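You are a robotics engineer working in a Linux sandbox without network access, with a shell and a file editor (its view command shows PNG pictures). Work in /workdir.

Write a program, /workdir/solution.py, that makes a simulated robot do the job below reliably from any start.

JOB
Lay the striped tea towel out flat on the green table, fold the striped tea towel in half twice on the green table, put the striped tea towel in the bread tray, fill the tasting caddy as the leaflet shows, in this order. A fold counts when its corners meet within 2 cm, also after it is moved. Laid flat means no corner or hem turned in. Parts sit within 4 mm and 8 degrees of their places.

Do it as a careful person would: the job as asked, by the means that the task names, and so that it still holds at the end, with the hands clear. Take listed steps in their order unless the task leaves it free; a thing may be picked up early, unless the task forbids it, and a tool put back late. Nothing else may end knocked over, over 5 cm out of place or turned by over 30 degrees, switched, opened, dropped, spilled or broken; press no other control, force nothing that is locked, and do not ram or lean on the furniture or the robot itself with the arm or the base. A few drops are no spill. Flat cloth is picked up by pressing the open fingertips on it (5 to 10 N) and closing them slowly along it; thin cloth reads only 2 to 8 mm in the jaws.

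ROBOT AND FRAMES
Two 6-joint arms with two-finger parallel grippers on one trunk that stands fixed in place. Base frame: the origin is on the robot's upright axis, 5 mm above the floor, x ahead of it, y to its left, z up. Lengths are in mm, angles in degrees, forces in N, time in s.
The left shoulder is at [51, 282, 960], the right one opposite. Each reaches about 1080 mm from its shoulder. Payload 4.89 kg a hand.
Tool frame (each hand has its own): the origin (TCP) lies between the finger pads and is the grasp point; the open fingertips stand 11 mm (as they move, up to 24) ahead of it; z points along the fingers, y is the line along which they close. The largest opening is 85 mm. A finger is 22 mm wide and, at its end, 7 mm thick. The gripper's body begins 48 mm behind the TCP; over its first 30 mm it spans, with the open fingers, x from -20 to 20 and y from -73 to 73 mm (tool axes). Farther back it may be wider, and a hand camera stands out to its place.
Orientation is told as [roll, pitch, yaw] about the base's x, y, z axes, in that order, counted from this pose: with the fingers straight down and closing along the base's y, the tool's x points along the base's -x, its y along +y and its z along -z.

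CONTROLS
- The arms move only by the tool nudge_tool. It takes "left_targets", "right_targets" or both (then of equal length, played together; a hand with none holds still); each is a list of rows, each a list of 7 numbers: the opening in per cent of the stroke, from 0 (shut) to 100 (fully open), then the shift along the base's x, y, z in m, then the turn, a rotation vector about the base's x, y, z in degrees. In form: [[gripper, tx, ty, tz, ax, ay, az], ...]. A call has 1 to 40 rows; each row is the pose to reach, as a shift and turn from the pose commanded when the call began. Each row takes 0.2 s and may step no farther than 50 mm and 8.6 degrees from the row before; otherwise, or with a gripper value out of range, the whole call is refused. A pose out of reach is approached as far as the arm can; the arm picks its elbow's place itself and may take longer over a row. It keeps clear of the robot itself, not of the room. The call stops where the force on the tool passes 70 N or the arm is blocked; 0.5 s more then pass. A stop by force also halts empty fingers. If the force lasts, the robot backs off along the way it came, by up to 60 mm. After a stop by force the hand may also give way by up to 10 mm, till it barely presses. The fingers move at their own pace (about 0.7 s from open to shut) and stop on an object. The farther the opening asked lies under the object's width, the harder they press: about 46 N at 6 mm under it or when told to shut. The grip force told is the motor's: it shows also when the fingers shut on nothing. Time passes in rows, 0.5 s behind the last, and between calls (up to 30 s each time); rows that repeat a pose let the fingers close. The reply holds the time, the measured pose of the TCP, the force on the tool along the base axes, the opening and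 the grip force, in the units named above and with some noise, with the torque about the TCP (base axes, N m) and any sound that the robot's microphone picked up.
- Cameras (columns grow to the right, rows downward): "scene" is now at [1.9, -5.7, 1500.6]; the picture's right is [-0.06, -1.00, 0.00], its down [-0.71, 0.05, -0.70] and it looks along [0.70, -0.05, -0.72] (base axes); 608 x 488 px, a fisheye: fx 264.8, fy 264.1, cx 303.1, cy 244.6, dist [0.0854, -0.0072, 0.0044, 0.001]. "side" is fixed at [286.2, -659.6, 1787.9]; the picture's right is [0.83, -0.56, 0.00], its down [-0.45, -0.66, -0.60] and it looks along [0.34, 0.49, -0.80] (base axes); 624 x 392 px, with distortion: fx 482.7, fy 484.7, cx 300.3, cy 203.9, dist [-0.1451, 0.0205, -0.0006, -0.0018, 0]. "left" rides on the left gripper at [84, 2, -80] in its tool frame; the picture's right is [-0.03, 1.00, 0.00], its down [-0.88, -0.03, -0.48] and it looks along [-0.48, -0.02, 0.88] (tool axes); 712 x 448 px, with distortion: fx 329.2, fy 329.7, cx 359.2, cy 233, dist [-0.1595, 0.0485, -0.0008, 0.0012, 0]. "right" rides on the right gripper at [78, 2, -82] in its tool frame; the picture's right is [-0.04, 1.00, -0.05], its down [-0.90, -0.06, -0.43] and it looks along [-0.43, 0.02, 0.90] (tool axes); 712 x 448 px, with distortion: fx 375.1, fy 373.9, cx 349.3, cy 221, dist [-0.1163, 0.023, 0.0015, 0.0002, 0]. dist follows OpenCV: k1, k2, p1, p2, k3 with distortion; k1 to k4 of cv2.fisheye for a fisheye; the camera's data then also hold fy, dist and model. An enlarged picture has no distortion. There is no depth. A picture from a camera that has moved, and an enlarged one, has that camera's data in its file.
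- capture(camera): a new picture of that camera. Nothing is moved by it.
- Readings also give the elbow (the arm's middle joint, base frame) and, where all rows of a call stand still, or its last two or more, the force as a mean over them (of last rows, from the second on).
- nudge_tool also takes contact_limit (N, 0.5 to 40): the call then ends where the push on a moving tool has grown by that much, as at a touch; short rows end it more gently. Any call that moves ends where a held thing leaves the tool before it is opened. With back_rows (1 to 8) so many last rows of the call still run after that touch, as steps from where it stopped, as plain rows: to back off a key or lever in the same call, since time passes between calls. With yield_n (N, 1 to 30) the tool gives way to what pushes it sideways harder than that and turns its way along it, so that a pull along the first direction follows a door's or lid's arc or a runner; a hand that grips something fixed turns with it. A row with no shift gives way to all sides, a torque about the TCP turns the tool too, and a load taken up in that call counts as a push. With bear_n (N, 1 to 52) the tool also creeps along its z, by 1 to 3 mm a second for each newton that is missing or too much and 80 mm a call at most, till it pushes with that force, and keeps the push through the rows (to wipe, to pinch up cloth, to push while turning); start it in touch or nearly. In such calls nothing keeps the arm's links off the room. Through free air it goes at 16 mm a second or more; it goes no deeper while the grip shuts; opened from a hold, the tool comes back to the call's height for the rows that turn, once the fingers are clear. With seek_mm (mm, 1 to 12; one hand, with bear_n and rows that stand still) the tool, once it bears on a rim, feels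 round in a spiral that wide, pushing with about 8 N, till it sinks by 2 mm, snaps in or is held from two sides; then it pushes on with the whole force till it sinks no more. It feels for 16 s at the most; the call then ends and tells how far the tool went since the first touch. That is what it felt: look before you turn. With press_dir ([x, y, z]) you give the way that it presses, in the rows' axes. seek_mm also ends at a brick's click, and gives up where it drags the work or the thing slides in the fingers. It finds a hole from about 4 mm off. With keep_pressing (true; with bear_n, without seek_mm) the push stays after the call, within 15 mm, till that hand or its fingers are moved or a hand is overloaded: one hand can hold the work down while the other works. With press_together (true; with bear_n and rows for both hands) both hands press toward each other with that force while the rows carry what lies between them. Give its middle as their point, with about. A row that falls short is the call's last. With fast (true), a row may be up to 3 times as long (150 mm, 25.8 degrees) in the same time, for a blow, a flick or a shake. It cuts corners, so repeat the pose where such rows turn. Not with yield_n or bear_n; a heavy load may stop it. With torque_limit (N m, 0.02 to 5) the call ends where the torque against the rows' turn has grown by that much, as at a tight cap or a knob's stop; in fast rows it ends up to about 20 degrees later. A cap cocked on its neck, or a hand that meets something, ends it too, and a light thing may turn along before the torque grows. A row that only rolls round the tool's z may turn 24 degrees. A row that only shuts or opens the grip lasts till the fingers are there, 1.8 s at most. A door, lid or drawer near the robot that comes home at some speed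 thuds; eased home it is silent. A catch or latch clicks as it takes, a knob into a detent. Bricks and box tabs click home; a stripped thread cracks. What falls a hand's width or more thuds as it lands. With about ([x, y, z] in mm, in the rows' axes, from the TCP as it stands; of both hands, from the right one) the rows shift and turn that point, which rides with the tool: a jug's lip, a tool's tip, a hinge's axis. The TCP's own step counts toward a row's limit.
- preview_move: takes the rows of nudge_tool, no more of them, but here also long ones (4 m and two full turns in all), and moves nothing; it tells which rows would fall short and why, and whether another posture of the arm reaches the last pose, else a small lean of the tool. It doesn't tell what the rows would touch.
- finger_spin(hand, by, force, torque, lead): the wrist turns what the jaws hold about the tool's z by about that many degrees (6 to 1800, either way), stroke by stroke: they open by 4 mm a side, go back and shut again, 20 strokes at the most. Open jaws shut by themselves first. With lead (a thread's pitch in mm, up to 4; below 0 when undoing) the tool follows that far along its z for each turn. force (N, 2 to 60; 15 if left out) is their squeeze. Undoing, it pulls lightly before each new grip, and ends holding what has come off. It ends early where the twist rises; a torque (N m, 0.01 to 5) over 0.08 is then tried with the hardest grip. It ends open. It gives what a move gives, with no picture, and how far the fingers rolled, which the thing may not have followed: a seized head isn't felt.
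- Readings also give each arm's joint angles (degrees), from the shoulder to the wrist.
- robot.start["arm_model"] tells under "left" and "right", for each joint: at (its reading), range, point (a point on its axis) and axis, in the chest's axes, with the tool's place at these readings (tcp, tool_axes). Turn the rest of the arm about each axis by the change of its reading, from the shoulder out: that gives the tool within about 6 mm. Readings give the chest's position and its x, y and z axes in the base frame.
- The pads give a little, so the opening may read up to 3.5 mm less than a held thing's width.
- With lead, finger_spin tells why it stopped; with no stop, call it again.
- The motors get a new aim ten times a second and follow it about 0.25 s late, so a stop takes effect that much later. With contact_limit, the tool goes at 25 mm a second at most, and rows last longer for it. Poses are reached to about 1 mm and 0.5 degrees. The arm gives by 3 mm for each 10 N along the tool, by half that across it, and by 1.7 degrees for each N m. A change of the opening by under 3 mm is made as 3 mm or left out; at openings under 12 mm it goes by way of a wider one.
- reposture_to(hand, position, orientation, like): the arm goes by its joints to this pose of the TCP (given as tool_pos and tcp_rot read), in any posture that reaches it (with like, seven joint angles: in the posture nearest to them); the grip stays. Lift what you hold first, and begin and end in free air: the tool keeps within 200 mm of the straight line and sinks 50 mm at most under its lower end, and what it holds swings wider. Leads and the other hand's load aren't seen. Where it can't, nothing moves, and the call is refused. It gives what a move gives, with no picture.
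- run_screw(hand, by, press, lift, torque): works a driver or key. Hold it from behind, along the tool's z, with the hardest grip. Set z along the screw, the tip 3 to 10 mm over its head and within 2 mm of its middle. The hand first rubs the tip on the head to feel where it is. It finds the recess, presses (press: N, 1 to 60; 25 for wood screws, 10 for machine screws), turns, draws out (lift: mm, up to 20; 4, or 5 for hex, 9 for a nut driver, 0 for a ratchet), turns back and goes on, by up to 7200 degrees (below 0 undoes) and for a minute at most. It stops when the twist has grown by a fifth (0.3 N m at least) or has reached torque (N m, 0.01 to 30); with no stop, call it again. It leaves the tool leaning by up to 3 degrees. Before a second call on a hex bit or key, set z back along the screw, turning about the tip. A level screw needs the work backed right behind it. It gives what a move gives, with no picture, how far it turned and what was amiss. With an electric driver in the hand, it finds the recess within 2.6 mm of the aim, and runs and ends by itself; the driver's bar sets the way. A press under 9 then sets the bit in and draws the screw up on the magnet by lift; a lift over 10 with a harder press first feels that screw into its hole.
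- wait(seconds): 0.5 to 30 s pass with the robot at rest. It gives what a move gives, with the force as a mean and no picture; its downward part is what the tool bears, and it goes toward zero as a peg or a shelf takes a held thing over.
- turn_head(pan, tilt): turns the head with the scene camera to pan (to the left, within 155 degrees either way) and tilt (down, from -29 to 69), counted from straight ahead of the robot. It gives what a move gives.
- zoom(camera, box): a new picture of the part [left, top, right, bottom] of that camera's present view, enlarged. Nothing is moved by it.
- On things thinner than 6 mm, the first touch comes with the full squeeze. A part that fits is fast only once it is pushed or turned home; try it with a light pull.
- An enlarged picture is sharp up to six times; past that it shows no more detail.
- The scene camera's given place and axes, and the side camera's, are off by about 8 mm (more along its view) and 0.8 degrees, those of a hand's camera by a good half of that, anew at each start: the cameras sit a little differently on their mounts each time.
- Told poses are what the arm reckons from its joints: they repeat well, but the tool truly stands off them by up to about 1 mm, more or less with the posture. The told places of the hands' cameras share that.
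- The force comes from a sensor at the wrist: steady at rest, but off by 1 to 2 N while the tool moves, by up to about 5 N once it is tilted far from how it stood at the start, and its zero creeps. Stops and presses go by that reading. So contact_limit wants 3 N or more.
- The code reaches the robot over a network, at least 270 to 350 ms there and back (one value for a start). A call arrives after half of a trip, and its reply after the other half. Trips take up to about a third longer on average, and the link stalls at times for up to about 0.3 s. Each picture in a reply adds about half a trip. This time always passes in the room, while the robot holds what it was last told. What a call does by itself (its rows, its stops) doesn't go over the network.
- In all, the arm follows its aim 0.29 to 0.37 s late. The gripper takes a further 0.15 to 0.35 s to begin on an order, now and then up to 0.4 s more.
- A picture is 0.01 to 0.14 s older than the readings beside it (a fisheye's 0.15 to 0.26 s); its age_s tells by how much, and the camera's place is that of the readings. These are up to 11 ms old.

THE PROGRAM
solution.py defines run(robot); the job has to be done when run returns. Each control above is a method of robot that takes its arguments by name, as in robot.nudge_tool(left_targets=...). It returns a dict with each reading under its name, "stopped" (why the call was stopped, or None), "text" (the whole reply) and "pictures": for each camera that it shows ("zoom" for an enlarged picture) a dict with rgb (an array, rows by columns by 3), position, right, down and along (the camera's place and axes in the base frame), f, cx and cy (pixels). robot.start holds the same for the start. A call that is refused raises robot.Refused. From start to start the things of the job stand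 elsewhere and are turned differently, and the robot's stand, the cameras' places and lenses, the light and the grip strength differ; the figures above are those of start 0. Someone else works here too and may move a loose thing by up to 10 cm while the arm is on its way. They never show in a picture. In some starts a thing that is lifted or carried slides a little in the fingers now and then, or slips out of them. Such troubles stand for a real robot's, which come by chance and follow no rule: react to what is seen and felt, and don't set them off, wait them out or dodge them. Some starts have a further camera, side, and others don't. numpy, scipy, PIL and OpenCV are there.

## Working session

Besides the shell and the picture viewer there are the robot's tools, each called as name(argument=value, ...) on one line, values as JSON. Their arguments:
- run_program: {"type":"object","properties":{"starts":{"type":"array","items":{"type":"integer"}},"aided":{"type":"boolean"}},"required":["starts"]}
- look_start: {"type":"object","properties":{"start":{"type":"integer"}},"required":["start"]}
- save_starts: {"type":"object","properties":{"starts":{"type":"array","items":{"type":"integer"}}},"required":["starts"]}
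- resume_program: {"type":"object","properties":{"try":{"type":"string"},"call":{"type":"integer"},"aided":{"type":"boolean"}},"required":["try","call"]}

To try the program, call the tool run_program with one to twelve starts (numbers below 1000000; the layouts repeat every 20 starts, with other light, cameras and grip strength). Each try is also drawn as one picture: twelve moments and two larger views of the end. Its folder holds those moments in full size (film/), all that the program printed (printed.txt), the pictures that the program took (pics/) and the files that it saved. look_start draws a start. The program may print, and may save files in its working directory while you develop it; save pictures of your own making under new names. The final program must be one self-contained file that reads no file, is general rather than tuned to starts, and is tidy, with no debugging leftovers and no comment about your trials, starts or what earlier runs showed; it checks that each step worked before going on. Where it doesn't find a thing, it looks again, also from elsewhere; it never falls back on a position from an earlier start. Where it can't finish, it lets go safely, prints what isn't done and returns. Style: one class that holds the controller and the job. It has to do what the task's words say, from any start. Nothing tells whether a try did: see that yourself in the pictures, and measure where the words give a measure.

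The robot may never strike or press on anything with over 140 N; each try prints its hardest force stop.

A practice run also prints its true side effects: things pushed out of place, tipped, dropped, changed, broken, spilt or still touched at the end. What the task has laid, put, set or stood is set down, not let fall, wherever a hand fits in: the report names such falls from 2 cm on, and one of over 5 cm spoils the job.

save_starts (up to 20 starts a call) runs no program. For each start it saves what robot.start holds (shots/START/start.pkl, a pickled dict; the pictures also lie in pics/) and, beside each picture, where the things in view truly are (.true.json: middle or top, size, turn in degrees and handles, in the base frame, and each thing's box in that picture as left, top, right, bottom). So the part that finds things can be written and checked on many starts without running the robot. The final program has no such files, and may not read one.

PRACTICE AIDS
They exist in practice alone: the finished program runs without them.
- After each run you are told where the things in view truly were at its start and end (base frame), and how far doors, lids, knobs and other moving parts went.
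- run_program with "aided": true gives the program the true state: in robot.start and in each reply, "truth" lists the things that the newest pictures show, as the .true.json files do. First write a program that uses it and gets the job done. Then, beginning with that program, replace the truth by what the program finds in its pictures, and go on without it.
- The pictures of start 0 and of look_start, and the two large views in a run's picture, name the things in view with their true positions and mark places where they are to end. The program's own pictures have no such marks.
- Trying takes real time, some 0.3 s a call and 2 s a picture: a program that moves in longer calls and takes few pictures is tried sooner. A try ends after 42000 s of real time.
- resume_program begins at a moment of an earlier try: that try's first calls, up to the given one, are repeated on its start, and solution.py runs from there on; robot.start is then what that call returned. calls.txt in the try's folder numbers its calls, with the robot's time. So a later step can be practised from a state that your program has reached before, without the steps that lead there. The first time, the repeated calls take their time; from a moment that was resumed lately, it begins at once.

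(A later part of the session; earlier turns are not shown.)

```bash
cd /workdir && cat src/c_things.py src/d_towel.py
```

```text
# ---------------------------------------------------------------- things on the table

JARS = ("red", "orange", "purple")
PART_RADIUS, POT_BORE = 17.4, 14.3
PART_HEIGHT = {"pot": 47.9, "red": 42.4, "orange": 42.4, "purple": 42.4}
TRAY_HEIGHT, TRAY_FLOOR = 30.0, 5.0
SOCKET_PITCH, SOCKET_RADIUS, SOCKET_HEIGHT = 55.6, 24.5, 21.9
SOCKETS = SOCKET_PITCH * np.array([(column, row) for row in (0.5, -0.5) for column in (-1, 0, 1)])


def disc(radius):
    return cv2.getStructuringElement(cv2.MORPH_ELLIPSE, (2 * int(radius) + 1,) * 2)


def grow(mask, radius):
    return cv2.dilate(mask.astype(np.uint8), disc(radius)) > 0


def shrink(mask, radius):
    return cv2.erode(mask.astype(np.uint8), disc(radius)) > 0


def blobs(mask, least=1):
    """The connected parts of a mask, largest first."""
    labels, _ = ndimage.label(mask)
    sizes = np.bincount(labels.ravel())[1:]
    return [labels == k + 1 for k in np.argsort(-sizes) if sizes[k] >= least]


def outline(mask):
    contours, _ = cv2.findContours(mask.astype(np.uint8), cv2.RETR_EXTERNAL, cv2.CHAIN_APPROX_NONE)
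    return max(contours, key=len)[:, 0].astype(np.float32)


def ring(count):
    return heading(np.arange(count) * 360.0 / count).T


def placed(points, middle, angle):
    """Points of a thing's own frame in the base frame."""
    return np.asarray(points, float) @ np.array([heading(angle), heading(angle + 90)]) + middle


def shades(rgb):
    """Log lightness (of green), redness and blueness."""
    log = np.log(np.asarray(rgb, np.float32) + 8)
    return np.stack([log[..., 1], log[..., 0] - log[..., 1], log[..., 2] - log[..., 1]], axis=-1)


def table_shade(rgb):
    """The shade of the table among some pixels: the least red one that is common."""
    shade = shades(rgb).reshape(-1, 3)
    shade = shade[abs(shade[:, 1] - np.percentile(shade[:, 1], 15)) <= 0.07]
    return np.median(shade, axis=0)


def is_table(tint):
    """Which pixels show the table top, lit or in shadow; a tint is a shade less the table's."""
    return (tint[..., 1] < 0.1) & (tint[..., 2] < 0.15) & (tint[..., 0] > -1.5)


def colour_name(tint):
    angle, strength = hue(tint)
    if strength < 0.2:
        return "pot" if tint[1] > 0.08 else None
    if 36 < angle < 110:
        return "purple"
    if -30 < angle < 36 and strength > 0.5:
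        return "red"
    return "orange" if -100 < angle <= -30 and tint[0] > (-0.9 if strength > 0.9 else -0.5) else None


def find_parts(view, floor, low, high, scale=1.0):
    """Jars and pots by their round tops, as (kind, place, clarity)."""
    height = floor + 45 * scale
    image, seen = sample(view, at(grid(low, high), height))
    log = cv2.GaussianBlur(np.log(image.astype(np.float32) + 20), (0, 0), 0.7)
    slope_y, slope_x = np.gradient(log, axis=(0, 1))
    radii = PART_RADIUS * scale * np.array([0.84, 0.92, 1.0, 1.08])
    votes = np.zeros((len(radii), *seen.shape), np.float32)
    for x, y in ring(24)[:12].astype(np.float32):
        radial, sideways = (abs(slope_x * a + slope_y * b).max(axis=-1) for a, b in ((x, y), (-y, x)))
        edge = cv2.dilate(np.clip((radial - 2 * sideways) / 0.03, 0, 1), disc(1))
        for vote, radius in zip(votes, radii):
            for sign in (1, -1):
                vote += np.roll(edge, (round(sign * radius * y), round(sign * radius * x)), (0, 1)) / 24
    votes = cv2.GaussianBlur(votes.max(axis=0), (0, 0), 0.8) * shrink(seen, 20)
    tint = shades(image) - view["table"]
    parts = []
    for row, column in np.argwhere((votes > 0.7) & (votes == cv2.dilate(votes, np.ones((25, 25))))):
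        spots = np.array([column, row]) + np.arange(1, 20 * scale)[:, None, None] * ring(24)
        patch = cv2.remap(tint, spots.astype(np.float32), None, cv2.INTER_LINEAR)
        middle = np.median(patch[:14], axis=(0, 1))
        kind = colour_name(middle)
        even = np.mean(abs(patch[:14, :, 1:] - middle[1:]).max(axis=-1) < (0.15 if kind == "pot" else 0.45))
        hollow = np.mean(patch[13:, :, 0].max(axis=0) > patch[10:14, :, 0].min(axis=0) + 0.12)
        if kind and even > 0.85 and (kind != "pot" or hollow > 0.7 and patch[13:, :, 0].max(axis=0).min() > -0.3):
            place = on_plane(view, project(view, at(low + np.array([column, row]), height)),
                             floor + PART_HEIGHT[kind] * scale)[0]
            parts.append((kind, place, float(votes[row, column])))
    return parts


def fit_circles(views, circles, start, steps):
    """Fit parameters so that circles follow edges; circles(p) gives middles, radius, height and the edge's sign."""
    images = [cv2.GaussianBlur(np.log(view["rgb"].astype(np.float32) + 20), (0, 0), 1.0) for view in views]
    spokes = ring(48)

    def weakness(p, width):
        middles, radius, height, sign = circles(p)
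        total = 0.0
        for view, image in zip(views, images):
            (inner, seen), (outer, also) = (sample(view, at(middles[:, None] + (radius + d) * spokes, height), image)
                                            for d in (-width, width))
            step = sign * (inner - outer).mean(axis=-1) if sign else abs(inner - outer).max(axis=-1)
            total -= np.mean(np.arcsinh(step / 0.15) * seen * also)
        return total / len(views)

    best = np.array(start, float)
    for width in (2.5, 1.2, 0.6):
        simplex = np.vstack([best, best + np.diag(steps) * width])
        best = optimize.minimize(weakness, best, (width,), "Nelder-Mead",
                                 options={"initial_simplex": simplex, "xatol": 0.02, "fatol": 1e-3}).x
    return best, -weakness(best, 1.2)


def hue(tint):
    """Hue angle (red near 0, blue above, yellow below) and strength of colour."""
    red, blue = tint[..., 1] - 0.22, tint[..., 2] - 0.05
    return np.degrees(np.arctan2(blue, red)), np.hypot(red, blue)


def is_wood(tint):
    """Warm colours of any kind: wood is told from stripes and lids by its breadth."""
    angle, strength = hue(tint)
    return (strength > 0.17) & (tint[..., 1] > 0.25) & (angle < 75) & (angle > -100)


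def is_red(tint):
    angle, strength = hue(tint)
    return (strength > 0.4) & (abs(angle) < 33)


def find_caddy(view, floor, low, high):
    """Middle, direction of the rows and scale of the caddy's grid of sockets, or None."""
    image, seen = sample(view, at(grid(low, high), floor + 12))
    wood = ndimage.binary_fill_holes(is_wood(shades(cv2.blur(image, (3, 3))) - view["table"]) & seen)
    fits = []
    for piece in blobs(grow(shrink(wood, 30), 30), 10000):
        middle, sides, angle = cv2.minAreaRect(outline(piece))
        if max(sides) < 225:
            start = [*(low + middle), angle + 90 * (sides[1] > sides[0]), max(sides) / 175]
            fits.append(fit_circles([view], lambda p: (placed(SOCKETS * p[3], p[:2], p[2]), SOCKET_RADIUS * p[3],
                                                       floor + SOCKET_HEIGHT * p[3], 1), start, [1.5, 1.5, 1, 0.01]))
    fit, clarity = max(fits, key=lambda f: f[1], default=(None, 0))
    return fit if clarity > 0.5 else None


def centre_part(views, kind, place, foot, scale):
    """The exact place of a part's top, and with several views also the height of its foot."""
    radius, sign = (POT_BORE, -1) if kind == "pot" else (PART_RADIUS, 0)
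    free = len(views) > 1
    fit, clarity = fit_circles(views, lambda p: (p[None, :2], radius * scale,
                                                 (p[2] if free else foot) + PART_HEIGHT[kind] * scale, sign),
                               [*place, foot][:2 + free], [1.0] * (2 + free))
    return fit[:2], fit[2] if free else foot, clarity


def find_tray(view, floor, low, high):
    """Middle, direction of the long side, length and width of the tray, or None."""
    image, seen = sample(view, at(grid(low, high, 2), floor + TRAY_HEIGHT))
    for piece in blobs(grow(shrink(is_wood(shades(image) - view["table"]) & seen, 12), 12), 8000):
        middle, sides, angle = cv2.minAreaRect(outline(piece) * 2)
        if 150 < min(sides) < 260 and 215 < max(sides) < 330 and 4 * piece.sum() > 0.7 * np.prod(sides):
            return low + middle, wrap(angle + 90 * (sides[1] > sides[0]), 180), max(sides), min(sides)
    return None


# ---------------------------------------------------------------- the towel in pictures

TOWEL_LENGTH, TOWEL_WIDTH = 415.0, 285.0
STRIPE_PITCH, STRIPE_WIDTH = 47.5, 13.0
NAP = 8.0
CORNER = 0.55
PINCH = 40.0
HIGH = 450.0
EDGE_LEAN = 48.0


def tips(mask):
    """The convex points of an outline in a 1 mm map, as (point, bearing into the cloth, angle)."""
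    line = ndimage.gaussian_filter1d(outline(mask), 1.5, axis=0, mode="wrap")
    back, on = (np.roll(line, shift, axis=0) - line for shift in (20, -20))
    first, second = (np.degrees(np.arctan2(v[:, 1], v[:, 0])) for v in (back, on))
    angle = (second - first) % 360
    peaks = np.flatnonzero((angle == ndimage.minimum_filter1d(angle, 25, mode="wrap")) & (angle < 168))
    return [(line[k], first[k] + angle[k] / 2, angle[k]) for k in peaks]


def match_corner(cloth, red, point, inward):
    """How well a tip looks like a true corner: likeness, point, bearings of its long and short hem, red hem."""
    along, over = np.meshgrid(np.arange(-10.0, 38, 4), np.arange(-11.0, 58, 2))
    inside = (along > 0) & (over > 0)
    nearness = np.exp(-np.hypot(along, over) / 45)
    best = (0.0,)
    for red_hem, side, swing in itertools.product((True, False), (1, -1), range(-24, 25, 6)):
        stripe = inside & ((over if red_hem else -over) % STRIPE_PITCH < STRIPE_WIDTH)
        long, short = inward + swing - side * 45, inward + swing + side * 45
        apexes = point + grid((-4, -4), (5, 5), 2).reshape(-1, 2)
        spots = apexes[:, None] + (along[..., None] * heading(long) + over[..., None] * heading(short)).reshape(-1, 2)
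        has_cloth, has_red = (cv2.remap(image, spots.astype(np.float32), None, cv2.INTER_LINEAR) for image in (cloth, red))
        likeness = 1.0
        for region, seen in ((along < 0, 1 - has_cloth), (over < 0, 1 - has_cloth), (stripe, has_red),
                             (inside & ~stripe, has_cloth * (1 - has_red))):
            weights = (region * nearness).ravel()
            likeness = likeness * (seen @ weights) / weights.sum()
        if likeness.max() >= best[0]:
            best = (float(likeness.max()), apexes[likeness.argmax()], long, short, red_hem)
    return dict(zip(("likeness", "point", "long", "short", "red"), best))


def quadrangle(mask):
    """The corners of the four straight lines that an outline follows best."""
    line = outline(mask)
    corners = cv2.boxPoints(cv2.minAreaRect(line)).astype(float)
    for _ in range(2):
        sides = []
        for a, b in zip(corners, np.roll(corners, -1, axis=0)):
            along, off = placed(line - a, 0.0, -bearing(b - a)).T
            near = line[(abs(along / dist(a, b) - 0.5) < 0.45) & (abs(off) < 40)]
            sides.append(cv2.fitLine(near if len(near) > 5 else np.float32([a, b]), cv2.DIST_L1, 0, 0.01, 0.001)[:, 0])
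        normals = [np.array([across(side[:2]) for side in pair]) for pair in zip(np.roll(sides, 1, axis=0), sides)]
        corners = np.array([np.linalg.lstsq(n, [n[0] @ a[2:], n[1] @ b[2:]], rcond=None)[0]
                            for n, a, b in zip(normals, np.roll(sides, 1, axis=0), sides)], float)
    return corners


def hem_point(towel, inside, direction):
    """Where a straight way from a point inside leaves the cloth."""
    way = inside + np.arange(300.0)[:, None] * direction
    cloth = cv2.remap(towel["mask"].astype(np.uint8), np.float32([way - towel["low"]]), None, cv2.INTER_NEAREST)[0]
    return way[cloth.argmin()]


def skew(corners):
    """By how much a quadrangle is out of square; below 0 where the diagonal from corner 1 to 3 is the shorter."""
    a, b, c, d = corners
    return wrap(bearing(c + d - a - b) + 90 - bearing(a + d - b - c), 180)
```

```bash
cd /workdir && cat src/m_motion.py src/n_survey.py src/p_parts.py
```

```text
class TeaTable:
    """The controller of both arms and the job."""

    def __init__(self, robot):
        self.robot = robot
        self.state = dict(robot.start)
        self.aim = {hand: self.pose(hand) for hand in HANDS}
        self.opening = {hand: min(self.gap(hand), 85.0) for hand in HANDS}
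        self.arm = {hand: self.measure_arm(hand) for hand in HANDS}
        self.mount = {camera: np.zeros(6) for camera in (*HANDS, "scene")}
        self.cells = grid((400, -800), (1350, 850), CELL)
        self.top = np.ones(self.cells.shape[:2], bool)
        self.floor = 750.0
        self.scale = 1.0
        self.parts = []
        self.grasp = {}

    # ------------------------------------------------------------ arms

    def pose(self, hand):
        axes = Rotation.from_euler("xyz", self.state[hand + "_tcp_rot"], degrees=True).as_matrix()
        return np.array(self.state[hand + "_tool_pos"], float), axes @ FINGERS_DOWN

    def gap(self, hand):
        return float(self.state[hand + "_finger_gap"])

    def force(self, hand):
        return np.array(self.state[hand + "_wrist_force"], float)

    def measure_arm(self, hand):
        """The arm's link lengths and the place of its camera."""
        model = self.robot.start["arm_model"][hand]
        point, axis = np.array(model["point"]), np.array(model["axis"])
        upper, lower = (np.linalg.norm(np.cross(point[a] - point[b], axis[1])) for a, b in ((1, 3), (3, 4)))
        position, axes = self.pose(hand)
        camera = self.robot.start["pictures"][hand]
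        return {"base": point[0] + self.state["chest position"], "upper": upper, "lower": lower,
                "offset": (point[5] - point[0]) @ axis[1],
                "wrist": abs((point[6] - point[5]) @ axis[5]),
                "tool": abs((point[5] - model["tcp"]) @ axis[6]),
                "camera": (np.array(camera["position"]) - 14 * np.array(camera["along"]) - position) @ axes}

    def play(self, rows, **options):
        """Send rows of (position, axes, opening) for one or both hands; tell whether they ran to the end."""
        count = len(next(iter(rows.values())))
        for first in range(0, max(count - 1, 1), 39):
            batch = {hand: rows[hand][first:first + 40] for hand in rows}
            targets = {hand + "_targets": [[float(np.clip(opening / 0.85, 0, 100)),
                                            *((position - self.aim[hand][0]) / 1000).tolist(),
                                            *turn_between(self.aim[hand][1], axes).tolist()]
                                           for position, axes, opening in batch[hand]] for hand in batch}
            self.state.update(self.robot.nudge_tool(**targets, **options))
            short = False
            for hand in batch:
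                position, axes, self.opening[hand] = batch[hand][-1]
                reached, reached_axes = self.pose(hand)
                off = max(dist(position, reached) / 2.5, np.linalg.norm(turn_between(axes, reached_axes)) / 1.5)
                short |= off > 2 and "bear_n" not in options
                share = 1.0 if off > 1 or self.state["stopped"] else 0.3
                self.aim[hand] = (position + share * (reached - position),
                                  turn(share * turn_between(axes, reached_axes)) @ axes)
            if short or self.state["stopped"]:
                return False
        return True

    def move(self, paths, speed=220.0, settle=0, **options):
        """Lead hands together through equally many (position, axes, opening) waypoints; None keeps a value."""
        rows = {hand: [] for hand in paths}
        last = {hand: (*self.aim[hand], self.opening[hand]) for hand in paths}
        for waypoints in zip(*paths.values()):
            goal = {hand: tuple(old if new is None else new for old, new in zip(last[hand], waypoint))
                    for hand, waypoint in zip(paths, waypoints)}
            spin = {hand: turn_between(last[hand][1], goal[hand][1]) for hand in paths}
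            count = int(max(max(dist(goal[hand][0], last[hand][0]) / (0.2 * speed),
                                np.linalg.norm(spin[hand]) / 7.5) for hand in paths)) + 1
            for hand in paths:
                shift = goal[hand][0] - last[hand][0]
                rows[hand] += [(last[hand][0] + shift * k / count, turn(spin[hand] * k / count) @ last[hand][1],
                                goal[hand][2]) for k in range(1, count + 1)]
            last = goal
        return self.play({hand: rows[hand] + rows[hand][-1:] * settle for hand in rows}, **options)

    def wrist_joints(self, hand, position, axes):
        """The three wrist joints' places at a tool pose, from the tool inward."""
        arm = self.arm[hand]
        last = position - arm["tool"] * axes[:, 2]
        out = (last - arm["base"])[:2]
        swing = np.degrees(np.arcsin(np.clip(arm["offset"] / np.linalg.norm(out), -1, 1)))
        normal = at(across(heading(bearing(out) - swing)), 0.0)
        middle = last - arm["wrist"] * unit(np.cross(axes[:, 2], normal))
        return last, middle, middle - arm["offset"] * normal

    def slack(self, hand, position, axes):
        """How much farther the arm could stretch at a tool pose."""
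        arm = self.arm[hand]
        return arm["upper"] + arm["lower"] - dist(self.wrist_joints(hand, position, axes)[2], arm["base"])

    def outward(self, hand, place):
        """The bearing of a place from the arm's base."""
        return bearing(place[:2] - self.arm[hand]["base"][:2])

    def balls(self, hand, position, axes, opening):
        """Hand, wrist and the end of the forearm at a tool pose, as balls (x, y, z, radius)."""
        arm = self.arm[hand]
        tool = np.vstack([finger_balls(opening), [*arm["camera"], 27],
                          [(0, 0, -z, r) for z, r in ((75, 36), (115, 55), (160, 42), (200, 42), (248, 48))]])
        last, middle, first = self.wrist_joints(hand, position, axes)
        span = min(dist(first, arm["base"]), arm["upper"] + arm["lower"])
        inward = unit(arm["base"] - first)
        cosine = (span ** 2 + arm["lower"] ** 2 - arm["upper"] ** 2) / (2 * span * arm["lower"])
        forearm = cosine * inward + np.sqrt(max(1 - cosine ** 2, 0)) * unit(UP - inward[2] * inward)
        wrist = [(last + middle) / 2, middle, (middle + first) / 2, *(first + k * forearm for k in (0, 70, 140, 210))]
        return np.vstack([np.c_[position + tool[:, :3] @ axes.T, tool[:, 3]], np.c_[wrist, np.full(len(wrist), 50.0)]])

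    def fingertips(self, place, height, axes, opening):
        """The waypoint that has the fingertips' lowest edge at this height over a place on the table."""
        overhang = 11 * abs(axes[2, 0]) + (opening / 2 + 7) * abs(axes[2, 1])
        return at(place, self.floor + height + overhang) - tip_reach(opening) * axes[:, 2], axes, opening

    def travel(self, goals, height=130.0, **options):
        """Bring hands to waypoints by way of a height over the table, turning each wrist within its range."""
        paths = {}
        spins = {hand: self.wrist_yaw(hand, *goal[:2]) - self.wrist_yaw(hand, *self.aim[hand])
                 for hand, goal in goals.items()}
        shares = np.linspace(0, 1, 3 + int(max(map(abs, spins.values())) / 23))
        for hand, (position, axes, opening) in goals.items():
            start, start_axes = self.aim[hand]
            lifted, over = (at(p, max(p[2], self.floor + height)) for p in (start, position))
            tilt = turn_between(start_axes, turn(-spins[hand] * UP) @ axes)
            paths[hand] = []
            for share in shares:
                between = turn(share * spins[hand] * UP) @ turn(share * tilt) @ start_axes
                point = lifted + share * (over - lifted)
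                while self.slack(hand, point, between) < 6:
                    point = point + 4 * unit(self.arm[hand]["base"] - point) * [1, 1, 0.2]
                paths[hand].append((point, between, opening if share else None))
            paths[hand].append((position, None, None))
        return self.move(paths, **options) and self.arrived(goals)

    def arrived(self, goals):
        return all(dist(self.pose(hand)[0], goal[0]) < 4 for hand, goal in goals.items())

    def rest(self, hand):
        """A waypoint out of the way of the other arm and of the head's view."""
        return self.arm[hand]["base"] + [420, SIDE[hand] * 110, 110], attitude(), 85.0

    def look(self, camera, around=None):
        """A new view with the table's shade; with base-frame points given, one that is enlarged on them."""
        view = self.tinted(self.unmasked(camera, self.robot.capture(camera=camera)["pictures"][camera]))
        if around is None:
            return view
        pixels = np.clip(project(view, around), 0, view["rgb"].shape[1::-1])
        box = np.r_[np.floor(pixels.min(axis=0)), np.ceil(pixels.max(axis=0))].astype(int)
        if min(box[2:] - box[:2]) < 20:
            return view
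        return self.tinted(self.unmasked(camera, self.robot.zoom(camera=camera, box=box.tolist())["pictures"]["zoom"]))

    def unmasked(self, camera, picture, pose=None):
        """The view of a picture, without the parts that the camera's own fingers hide."""
        view = make_view(picture, self.mount[camera])
        if camera in HANDS:
            position, axes, opening = pose or (*self.pose(camera), self.gap(camera))
            view["hidden"] = np.zeros(view["rgb"].shape[:2], np.uint8)
            half, tip = opening / 2, tip_reach(opening)
            finger = [(14, half - 3, tip + 3), (14, half + 12, tip + 3), (15, half - 3, tip - 40), (16, half + 24, tip - 40)]
            links = finger[2:] + [(22, 5, -50), (22, 76, -50), (20, half + 35, tip - 48)]
            for shape, side in itertools.product((finger, links), (1, -1)):
                points = np.array([(a * x, side * y, z) for x, y, z in shape for a in (1, -1)]) @ axes.T + position
                pixels = project(view, points)
                cv2.fillConvexPoly(view["hidden"], cv2.convexHull(pixels[pixels[:, 0] > -1e3].astype(np.int32)), 1)
        return view

    def wrist_yaw(self, hand, position, axes):
        """The tool's yaw, counted without a jump over the range of the arm's last joint."""
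        straight = self.straight(hand, position, axes)
        return straight + wrap(bearing([axes[1, 1] - axes[0, 0], -axes[1, 0] - axes[0, 1]]) - straight)

    def straight(self, hand, position, axes):
        """The yaw at which the arm's last joint is in the middle of its range."""
        return self.outward(hand, self.wrist_joints(hand, position, axes)[2])

    # ------------------------------------------------------------ the table

    def tinted(self, view):
        """Add the table's shade, as this picture renders it, to a view."""
        image, seen = sample(view, at(self.cells[::3, ::3], self.floor))
        seen &= self.top[::3, ::3] & (image.max(axis=-1) > 45)
        return {**view, "table": table_shade(image[seen] if seen.sum() > 20 else view["rgb"])}

    def find_table(self, view):
        """The green top as a mask over the map's cells, and its near edge, from a view of all of it."""
        image, seen = sample(view, at(self.cells, self.floor))
        image = cv2.GaussianBlur(image, (0, 0), 1.5)
        shade = shades(image)
        seen = shrink(seen, 4) & (shade[..., 2] < np.median(shade[seen][:, 2]) + 0.05)
        tint = shade - table_shade(image[seen])
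        pieces = blobs(shrink(seen & (np.hypot(tint[..., 1], tint[..., 2]) < 0.065) & (tint[..., 0] > -0.35), 3), 9000)
        if not pieces:
            return False
        box = cv2.boxPoints(cv2.minAreaRect(np.vstack([outline(grow(piece, 3)) for piece in pieces])))
        self.top = cv2.fillConvexPoly(np.zeros(seen.shape, np.uint8), box.astype(np.int32), 1) > 0
        corners = self.cells[0, 0] + CELL * box
        right, left = sorted(sorted(corners, key=lambda p: p[0])[:2], key=lambda p: p[1])
        self.edge, self.ahead, self.breadth = (left + right) / 2, bearing(left - right) - 90, dist(left, right)
        return self.breadth > 500

    def spot(self, depth, left):
        """The point that lies so far behind the table's near edge and to the left of its middle."""
        return placed([depth, left], self.edge, self.ahead)

    def on_table(self, points):
        """The inverse of spot."""
        return placed(np.asarray(points)[..., :2] - self.edge, 0.0, -self.ahead)

    def cell_of(self, points):
        """Index of the map's cells at some points."""
        index = np.rint((np.asarray(points)[..., :2] - self.cells[0, 0]) / CELL).astype(int)
        index = np.clip(index, 0, np.array(self.top.shape[::-1]) - 1)
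        return index[..., 1], index[..., 0]

    def vantage(self, hand, target, yaw, height, back=0.0, off=12.0):
        """A waypoint whose camera, at a height, sees a target so many degrees off the vertical."""
        while True:
            axes = attitude(yaw, -back, yaw)
            camera = at(target - height * np.tan(np.radians(off)) * heading(yaw), self.floor + height)
            position = camera - axes @ self.arm[hand]["camera"] + 12 * UP
            if self.slack(hand, position, axes) > 8:
                return position, axes, 85.0
            if abs(wrap(yaw - self.outward(hand, target))) < 50 and back > -20:
                back, off = back - 3, off + 2
            else:
                target = target - 10 * heading(self.outward(hand, target))

    def survey(self):
        """Find the table, calibrate the hands' cameras over it and map what stands on it."""
        self.travel({hand: self.rest(hand) for hand in HANDS})
        for pan, tilt in ((0, 42), (8, 36), (-8, 48)):
            self.robot.turn_head(pan=pan, tilt=tilt)
            if self.find_table(self.look("scene", at([(520, 700), (520, -640), (1300, 0)], self.floor))):
                break
        else:
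            raise Trouble("the green table was not found")
        side = self.breadth / 2
        tour = [((200, 150, 0, 400, 5), (200, 150 - side, 0, 400, 5)),
                ((270, 60, -90, 380, 5), (270, 100 - side, 90, 360, 0)),
                ((300, 180, -45, 300, -10), (130, 160 - side, 20, 300, 0)),
                ((280, side - 190, 70, 400, 5), (280, 170 - side, -80, 360, 0)),
                ((370, 170, 0, 340, 8), (390, 160 - side, 0, 320, 8)),
                ((270, side - 180, -90, 400, 8), (270, 260 - side, 80, 360, 5))]
        shots, poses = [], []
        for stop in tour:
            self.travel({hand: self.vantage(hand, self.spot(depth, left), self.ahead + yaw, height, back)
                         for hand, (depth, left, yaw, height, back) in zip(HANDS, stop)}, settle=2)
            shots += [(hand, self.robot.capture(camera=hand)["pictures"][hand]) for hand in HANDS]
            poses += [(*self.pose(hand), self.gap(hand)) for hand in HANDS]
        mounts, marks = calibrate(shots, self.floor)
        if len(marks) < 50:
            raise Trouble("the cameras show too little to be calibrated")
        self.mount.update(mounts)
        self.floor = np.percentile(marks[:, 2], 4) - 0.5
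        self.map_table([self.tinted(self.unmasked(*shot, pose)) for shot, pose in zip(shots, poses)])

    def bare_cells(self, views, points, height=0.0):
        """Where any of the views sees the bare table, and where any of them sees at all."""
        bare, covered = np.zeros((2, *points.shape[:2]), bool)
        for view in views:
            image, seen = sample(view, at(points, self.floor + height), cv2.GaussianBlur(view["rgb"], (0, 0), 0.7))
            bare |= seen & is_table(shades(image) - view["table"])
            covered |= seen
        return bare, covered

    def map_table(self, views):
        """Fix the table's edges, the leaflet, the tray, the caddy and the parts from calibrated views."""
        over = [view for view in views if self.on_table(view["origin"])[0] > 70]
        bare = blobs(grow(shrink(self.bare_cells(over, self.cells)[0] & grow(self.top, 25), 3), 3))[0]
        depth, left = self.on_table(self.cells[bare]).T
        strips = np.arange(left.min() + 30, left.max() - 30, 20)
        front = [self.spot(depth[abs(left - s) < 10].min(), s) for s in strips]
        dx, dy, *point = cv2.fitLine(np.float32(front), cv2.DIST_L1, 0, 0.01, 0.001)[:, 0].astype(float)
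        self.edge, self.ahead = np.array(point), wrap(bearing([dx, dy]) - 90, 180)
        depth, left = self.on_table(self.cells[bare]).T
        far, (right_end, left_end) = np.percentile(depth, 99.8), np.percentile(left, [0.2, 99.8])
        self.edge, self.breadth = self.spot(0, (left_end + right_end) / 2), left_end - right_end
        depth, left = np.moveaxis(self.on_table(self.cells), -1, 0)
        self.top = (depth > 0) & (depth < far) & (abs(left) < self.breadth / 2)
        self.map_leaflet(self.top & ~self.bare_cells(views, self.cells)[0], depth > far - 60)
        self.touch_table(bare)
        low, high = self.cells[self.top].min(axis=0) - 30, self.cells[self.top].max(axis=0) + 30
        caddies = [c for c in (find_caddy(view, self.floor, low, high) for view in views)
                   if c is not None and not self.leaflet[self.cell_of(c[:2])]]
        trays = [t for t in (find_tray(view, self.floor, low, high) for view in views) if t is not None]
        if not caddies or not trays:
            raise Trouble("the caddy or the tray was not found")
        self.caddy = min(caddies, key=lambda c: sum(dist(c[:2], other[:2]) for other in caddies))
        self.tray = min(trays, key=lambda t: sum(dist(t[0], other[0]) for other in trays))
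        self.scale = float(np.median([caddy[3] for caddy in caddies]))
        self.note_parts(views)

    def map_leaflet(self, taken, rear):
        """The height of the leaflet, which leans back from its foot at the rear of the table."""
        self.leaflet = np.zeros(taken.shape)
        for piece in blobs(shrink(taken | ~self.top, 16) & self.top, 1500):
            if (piece & rear).sum() > 1000:
                depth, left = self.on_table(self.cells[grow(piece, 16) & self.top]).T
                strips = np.arange(left.min() + 40, left.max() - 40, 10)
                foot = np.float32([(s, depth[abs(left - s) < 5].min()) for s in strips])
                dx, dy, x, y = cv2.fitLine(foot, cv2.DIST_L1, 0, 0.01, 0.001)[:, 0]
                span = left.min() - 15, left.max() + 15
                depth, left = np.moveaxis(self.on_table(self.cells), -1, 0)
                behind = depth - y - (left - x) * dy / dx
                self.leaflet = np.clip(12 + 2.2 * behind, 0, 320) * (behind > 0) * (left > span[0]) * (left < span[1])
                return

    def touch_table(self, bare):
        """Feel the table's height with shut fingers, at a bare place."""
        room = ndimage.distance_transform_edt(bare & self.top)
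        room[np.linalg.norm(self.cells - self.arm["left"]["base"][:2], axis=-1) > 860] = 0
        place = self.cells[np.unravel_index(room.argmax(), room.shape)]
        self.travel({"left": self.fingertips(place, 12, attitude(), 0.0), "right": self.rest("right")}, settle=2)
        idle = self.force("left")[2]
        if not self.move({"left": [self.fingertips(place, -10, attitude(), 0.0)]}, speed=8, contact_limit=4):
            self.floor = self.pose("left")[0][2] - tip_reach(0) + 0.05 * (self.force("left")[2] - idle)
        self.travel({"left": self.rest("left")})

    def sightings(self, views, low, high):
        """The parts that some views show standing on the green table, the clearest first."""
        groups = []
        for view in views:
            for kind, place, clarity in find_parts(view, self.floor, low, high, self.scale):
                if self.top[self.cell_of(place)] and not self.leaflet[self.cell_of(place)]:
                    group = next((g for g in groups if g[0][0] == kind and dist(g[0][1], place) < 8), None)
                    if group is None:
                        groups.append([(kind, place, clarity)])
                    else:
                        group.append((kind, place, clarity))
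        parts = []
        for group in sorted(groups, key=lambda g: -sum(clarity ** 6 for _, _, clarity in g)):
            place = np.median([place for _, place, _ in group], axis=0)
            if max(clarity for _, _, clarity in group) > 0.8 and all(dist(place, p["place"]) > 33 for p in parts):
                parts.append({"kind": group[0][0], "place": place})
        return parts

    def note_parts(self, views):
        """Bring the list of parts up to date with what the views show."""
        low, high = self.cells[self.top].min(axis=0) - 30, self.cells[self.top].max(axis=0) + 30
        seen = self.sightings(views, low, high)
        for old in self.parts:
            gone = self.bare_cells(views, old["place"] + grid((-8, -8), (9, 9), 4))[0].mean() > 0.5
            if not gone and all(dist(old["place"], part["place"]) > 30 for part in seen):
                seen.append(old)
        self.parts = [part for kind in PART_HEIGHT
                      for part in [p for p in seen if p["kind"] == kind][:3 if kind == "pot" else 1]]

    def covers(self, middle, angle, length, width):
        """The map's cells under a rectangle."""
        return np.all(abs(placed(self.cells - middle, 0.0, -angle)) < [length / 2, width / 2], axis=-1)

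    def relief(self, parts, tray=True):
        """Heights of what stands on the table; the neighbouring tables count as full."""
        depth, left = np.moveaxis(self.on_table(self.cells), -1, 0)
        beside = abs(left) - self.breadth / 2
        heights = np.maximum(self.leaflet, (beside > 15) * np.where(depth > 190, 170.0, 33.0 * (depth > 0)))
        if tray:
            heights[self.covers(*self.tray)] = TRAY_HEIGHT + 4
            heights[shrink(self.covers(*self.tray), 13 / CELL)] = TRAY_FLOOR
        heights[self.covers(self.caddy[:2], self.caddy[2], 177 * self.scale, 130 * self.scale)] = 25
        for part in parts:
            heights[np.linalg.norm(self.cells - part["place"], axis=-1) < 18.5 * self.scale] = 54 + part.get("foot", 0)
        return heights

    def room_map(self, heights):
        """For each of the LEVELS, the distance from each cell to anything that reaches above that level."""
        return np.array([CELL * cv2.distanceTransform((heights <= level).astype(np.uint8), cv2.DIST_L2, 5)
                         .clip(0, 400) for level in LEVELS])

    def clearance(self, room, balls):
        """The least sideways distance from some balls to what stands around them."""
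        bottom = balls[:, 2] - 0.75 * balls[:, 3] - self.floor
        level = np.clip(np.searchsorted(LEVELS, bottom) - 1, 0, len(LEVELS) - 1)
        return float((room[(level, *self.cell_of(balls))] - balls[:, 3]).min())

    # ------------------------------------------------------------ jars and pots

    def part_grip(self, part, foot, axes, opening, lift=0.0, place=None):
        """The waypoint at which the pads lie on the upper half of a part."""
        place = part["place"] if place is None else place
        pads = at(place, self.floor + foot + lift + PART_HEIGHT[part["kind"]] * self.scale - 10)
        return pads - 10 * axes[:, 2], axes, opening

    def plan_carry(self, part, goal, foot, extra=0.0):
        """The hand and its axes for taking a part and for setting it down upright, with room at both ends."""
        room = self.room_map(np.maximum(self.relief([p for p in self.parts if p is not part]), extra))
        width, plans = 36 * self.scale, []
        for hand, lean in itertools.product(("right", "left"), (0, 10, -10, 18, -18, 25, -25, -32, -38)):
            ends = []
            for place, level, opening, wish in ((part["place"], part.get("foot", 0), width + 14, 12),
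                                                (goal, foot, width + 8, 7)):
                choices = [(-1e3, None)]
                for spin in range(-150, 151, 10) if lean >= 0 else (*range(110, 171, 10), *range(-170, -109, 10)):
                    yaw = self.outward(hand, place) + SIDE[hand] * 9 + spin
                    grip = self.part_grip(part, level, attitude(yaw, lean, yaw), opening, place=place)
                    if min(self.slack(hand, grip[0] + lift * UP, grip[1]) for lift in (0, 90)) > 6:
                        free = self.clearance(room, self.balls(hand, *grip))
                        choices.append((min(free - wish, 0) - 0.02 * abs(spin), grip[1]))
                ends.append(max(choices, key=lambda choice: choice[0]))
            plans.append((ends[0][0] + ends[1][0] - 0.15 * abs(lean), hand, ends[0][1], ends[1][1]))
            if plans[-1][0] > -3:
                break
        merit, *plan = max(plans, key=lambda p: p[0])
        if merit < -100:
            raise Trouble(f"the {part['kind']} part is out of reach")
        return plan

    def spot_part(self, hand, part, reach):
        """Look for a part within some reach of its place and note where it stands; tell how far that is off."""
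        old = part["place"]
        view = self.look(hand)
        others = [p["place"] for p in self.parts if p is not part]
        found = [p["place"] for p in self.sightings([view], old - reach - 45, old + reach + 45)
                 if p["kind"] == part["kind"] and all(dist(p["place"], other) > 25 for other in others)]
        if not found:
            return None
        part["place"] = centre_part([view], part["kind"], found[0], self.floor + part.get("foot", 0), self.scale)[0]
        return dist(old, part["place"])

    def swing(self, hand, goal, height=130.0, **options):
        """Travel with one hand, turning the wrist the way that keeps it within its range; the other hand rests."""
        if dist(self.aim[OTHER[hand]][0], self.rest(OTHER[hand])[0]) > 20:
            self.travel({OTHER[hand]: self.rest(OTHER[hand])})
        return self.travel({hand: goal}, height, **options)

    def take_part(self, part, goal, foot, extra):
        """Find a part anew, grip it and lift it; tell the hand and its axes for setting it down, or None."""
        for yaw, height in ((0, 270), (50, 340), (-50, 380)):
            hand = "right" if self.on_table(part["place"])[1] < 100 else "left"
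            self.swing(hand, self.vantage(hand, part["place"], self.outward(hand, part["place"]) + yaw, height, 5),
                       settle=1)
            if self.spot_part(hand, part, 130) is not None:
                break
        else:
            return None
        width = 36 * self.scale
        hand, axes, end_axes = self.plan_carry(part, goal, foot, extra)
        level = part.get("foot", 0)
        if not self.swing(hand, self.part_grip(part, level, axes, width + 14, 42), settle=1):
            return None
        shift = self.spot_part(hand, part, 15)
        if shift is None or shift > 8:
            return None
        grip = self.part_grip(part, level, axes, width + 14)
        if self.move({hand: [self.part_grip(part, level, axes, width + 14, 30), grip]}, speed=50, contact_limit=6):
            self.move({hand: [(None, None, width - 7)]}, settle=2)
            if abs(self.gap(hand) - width) < 4.5 and self.state[hand + "_gripper_force"] > 5:
                return hand, end_axes
            self.move({hand: [(None, None, width + 14)]})
        self.move({hand: [(grip[0] + 70 * UP, None, None)]})
        return None

    def holds_part(self, hand):
        return self.gap(hand) > 36 * self.scale - 5

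    def carry_part(self, part, goal, foot=0.0, extra=0.0):
        """Move a part to a place on the table, or into a socket whose floor is at foot; tell whether it got there."""
        taken = self.take_part(part, goal, foot, extra)
        if taken is None:
            return False
        hand, axes = taken
        start = part["place"]
        rim = SOCKET_HEIGHT * self.scale - foot if foot else 0.0
        there = self.swing(hand, self.part_grip(part, foot, axes, None, rim + 8, goal), 125, speed=160, settle=1)
        if not self.holds_part(hand):
            part.update(place=self.pose(hand)[0][:2], foot=0.0)
            return False
        if not there:
            goal, foot, axes = start, part.get("foot", 0), self.aim[hand][1]
            self.swing(hand, self.part_grip(part, foot, axes, None, 20, goal), 125, speed=160)
        self.move({hand: [self.part_grip(part, foot, axes, None, -6, goal)]}, speed=15, contact_limit=5)
        self.move({hand: [(None, None, 36 * self.scale + 8)]}, settle=1)
        self.move({hand: [(self.aim[hand][0] + 60 * UP, None, None)]}, speed=120)
        part.update(place=np.array(goal), foot=foot)
        return there
```

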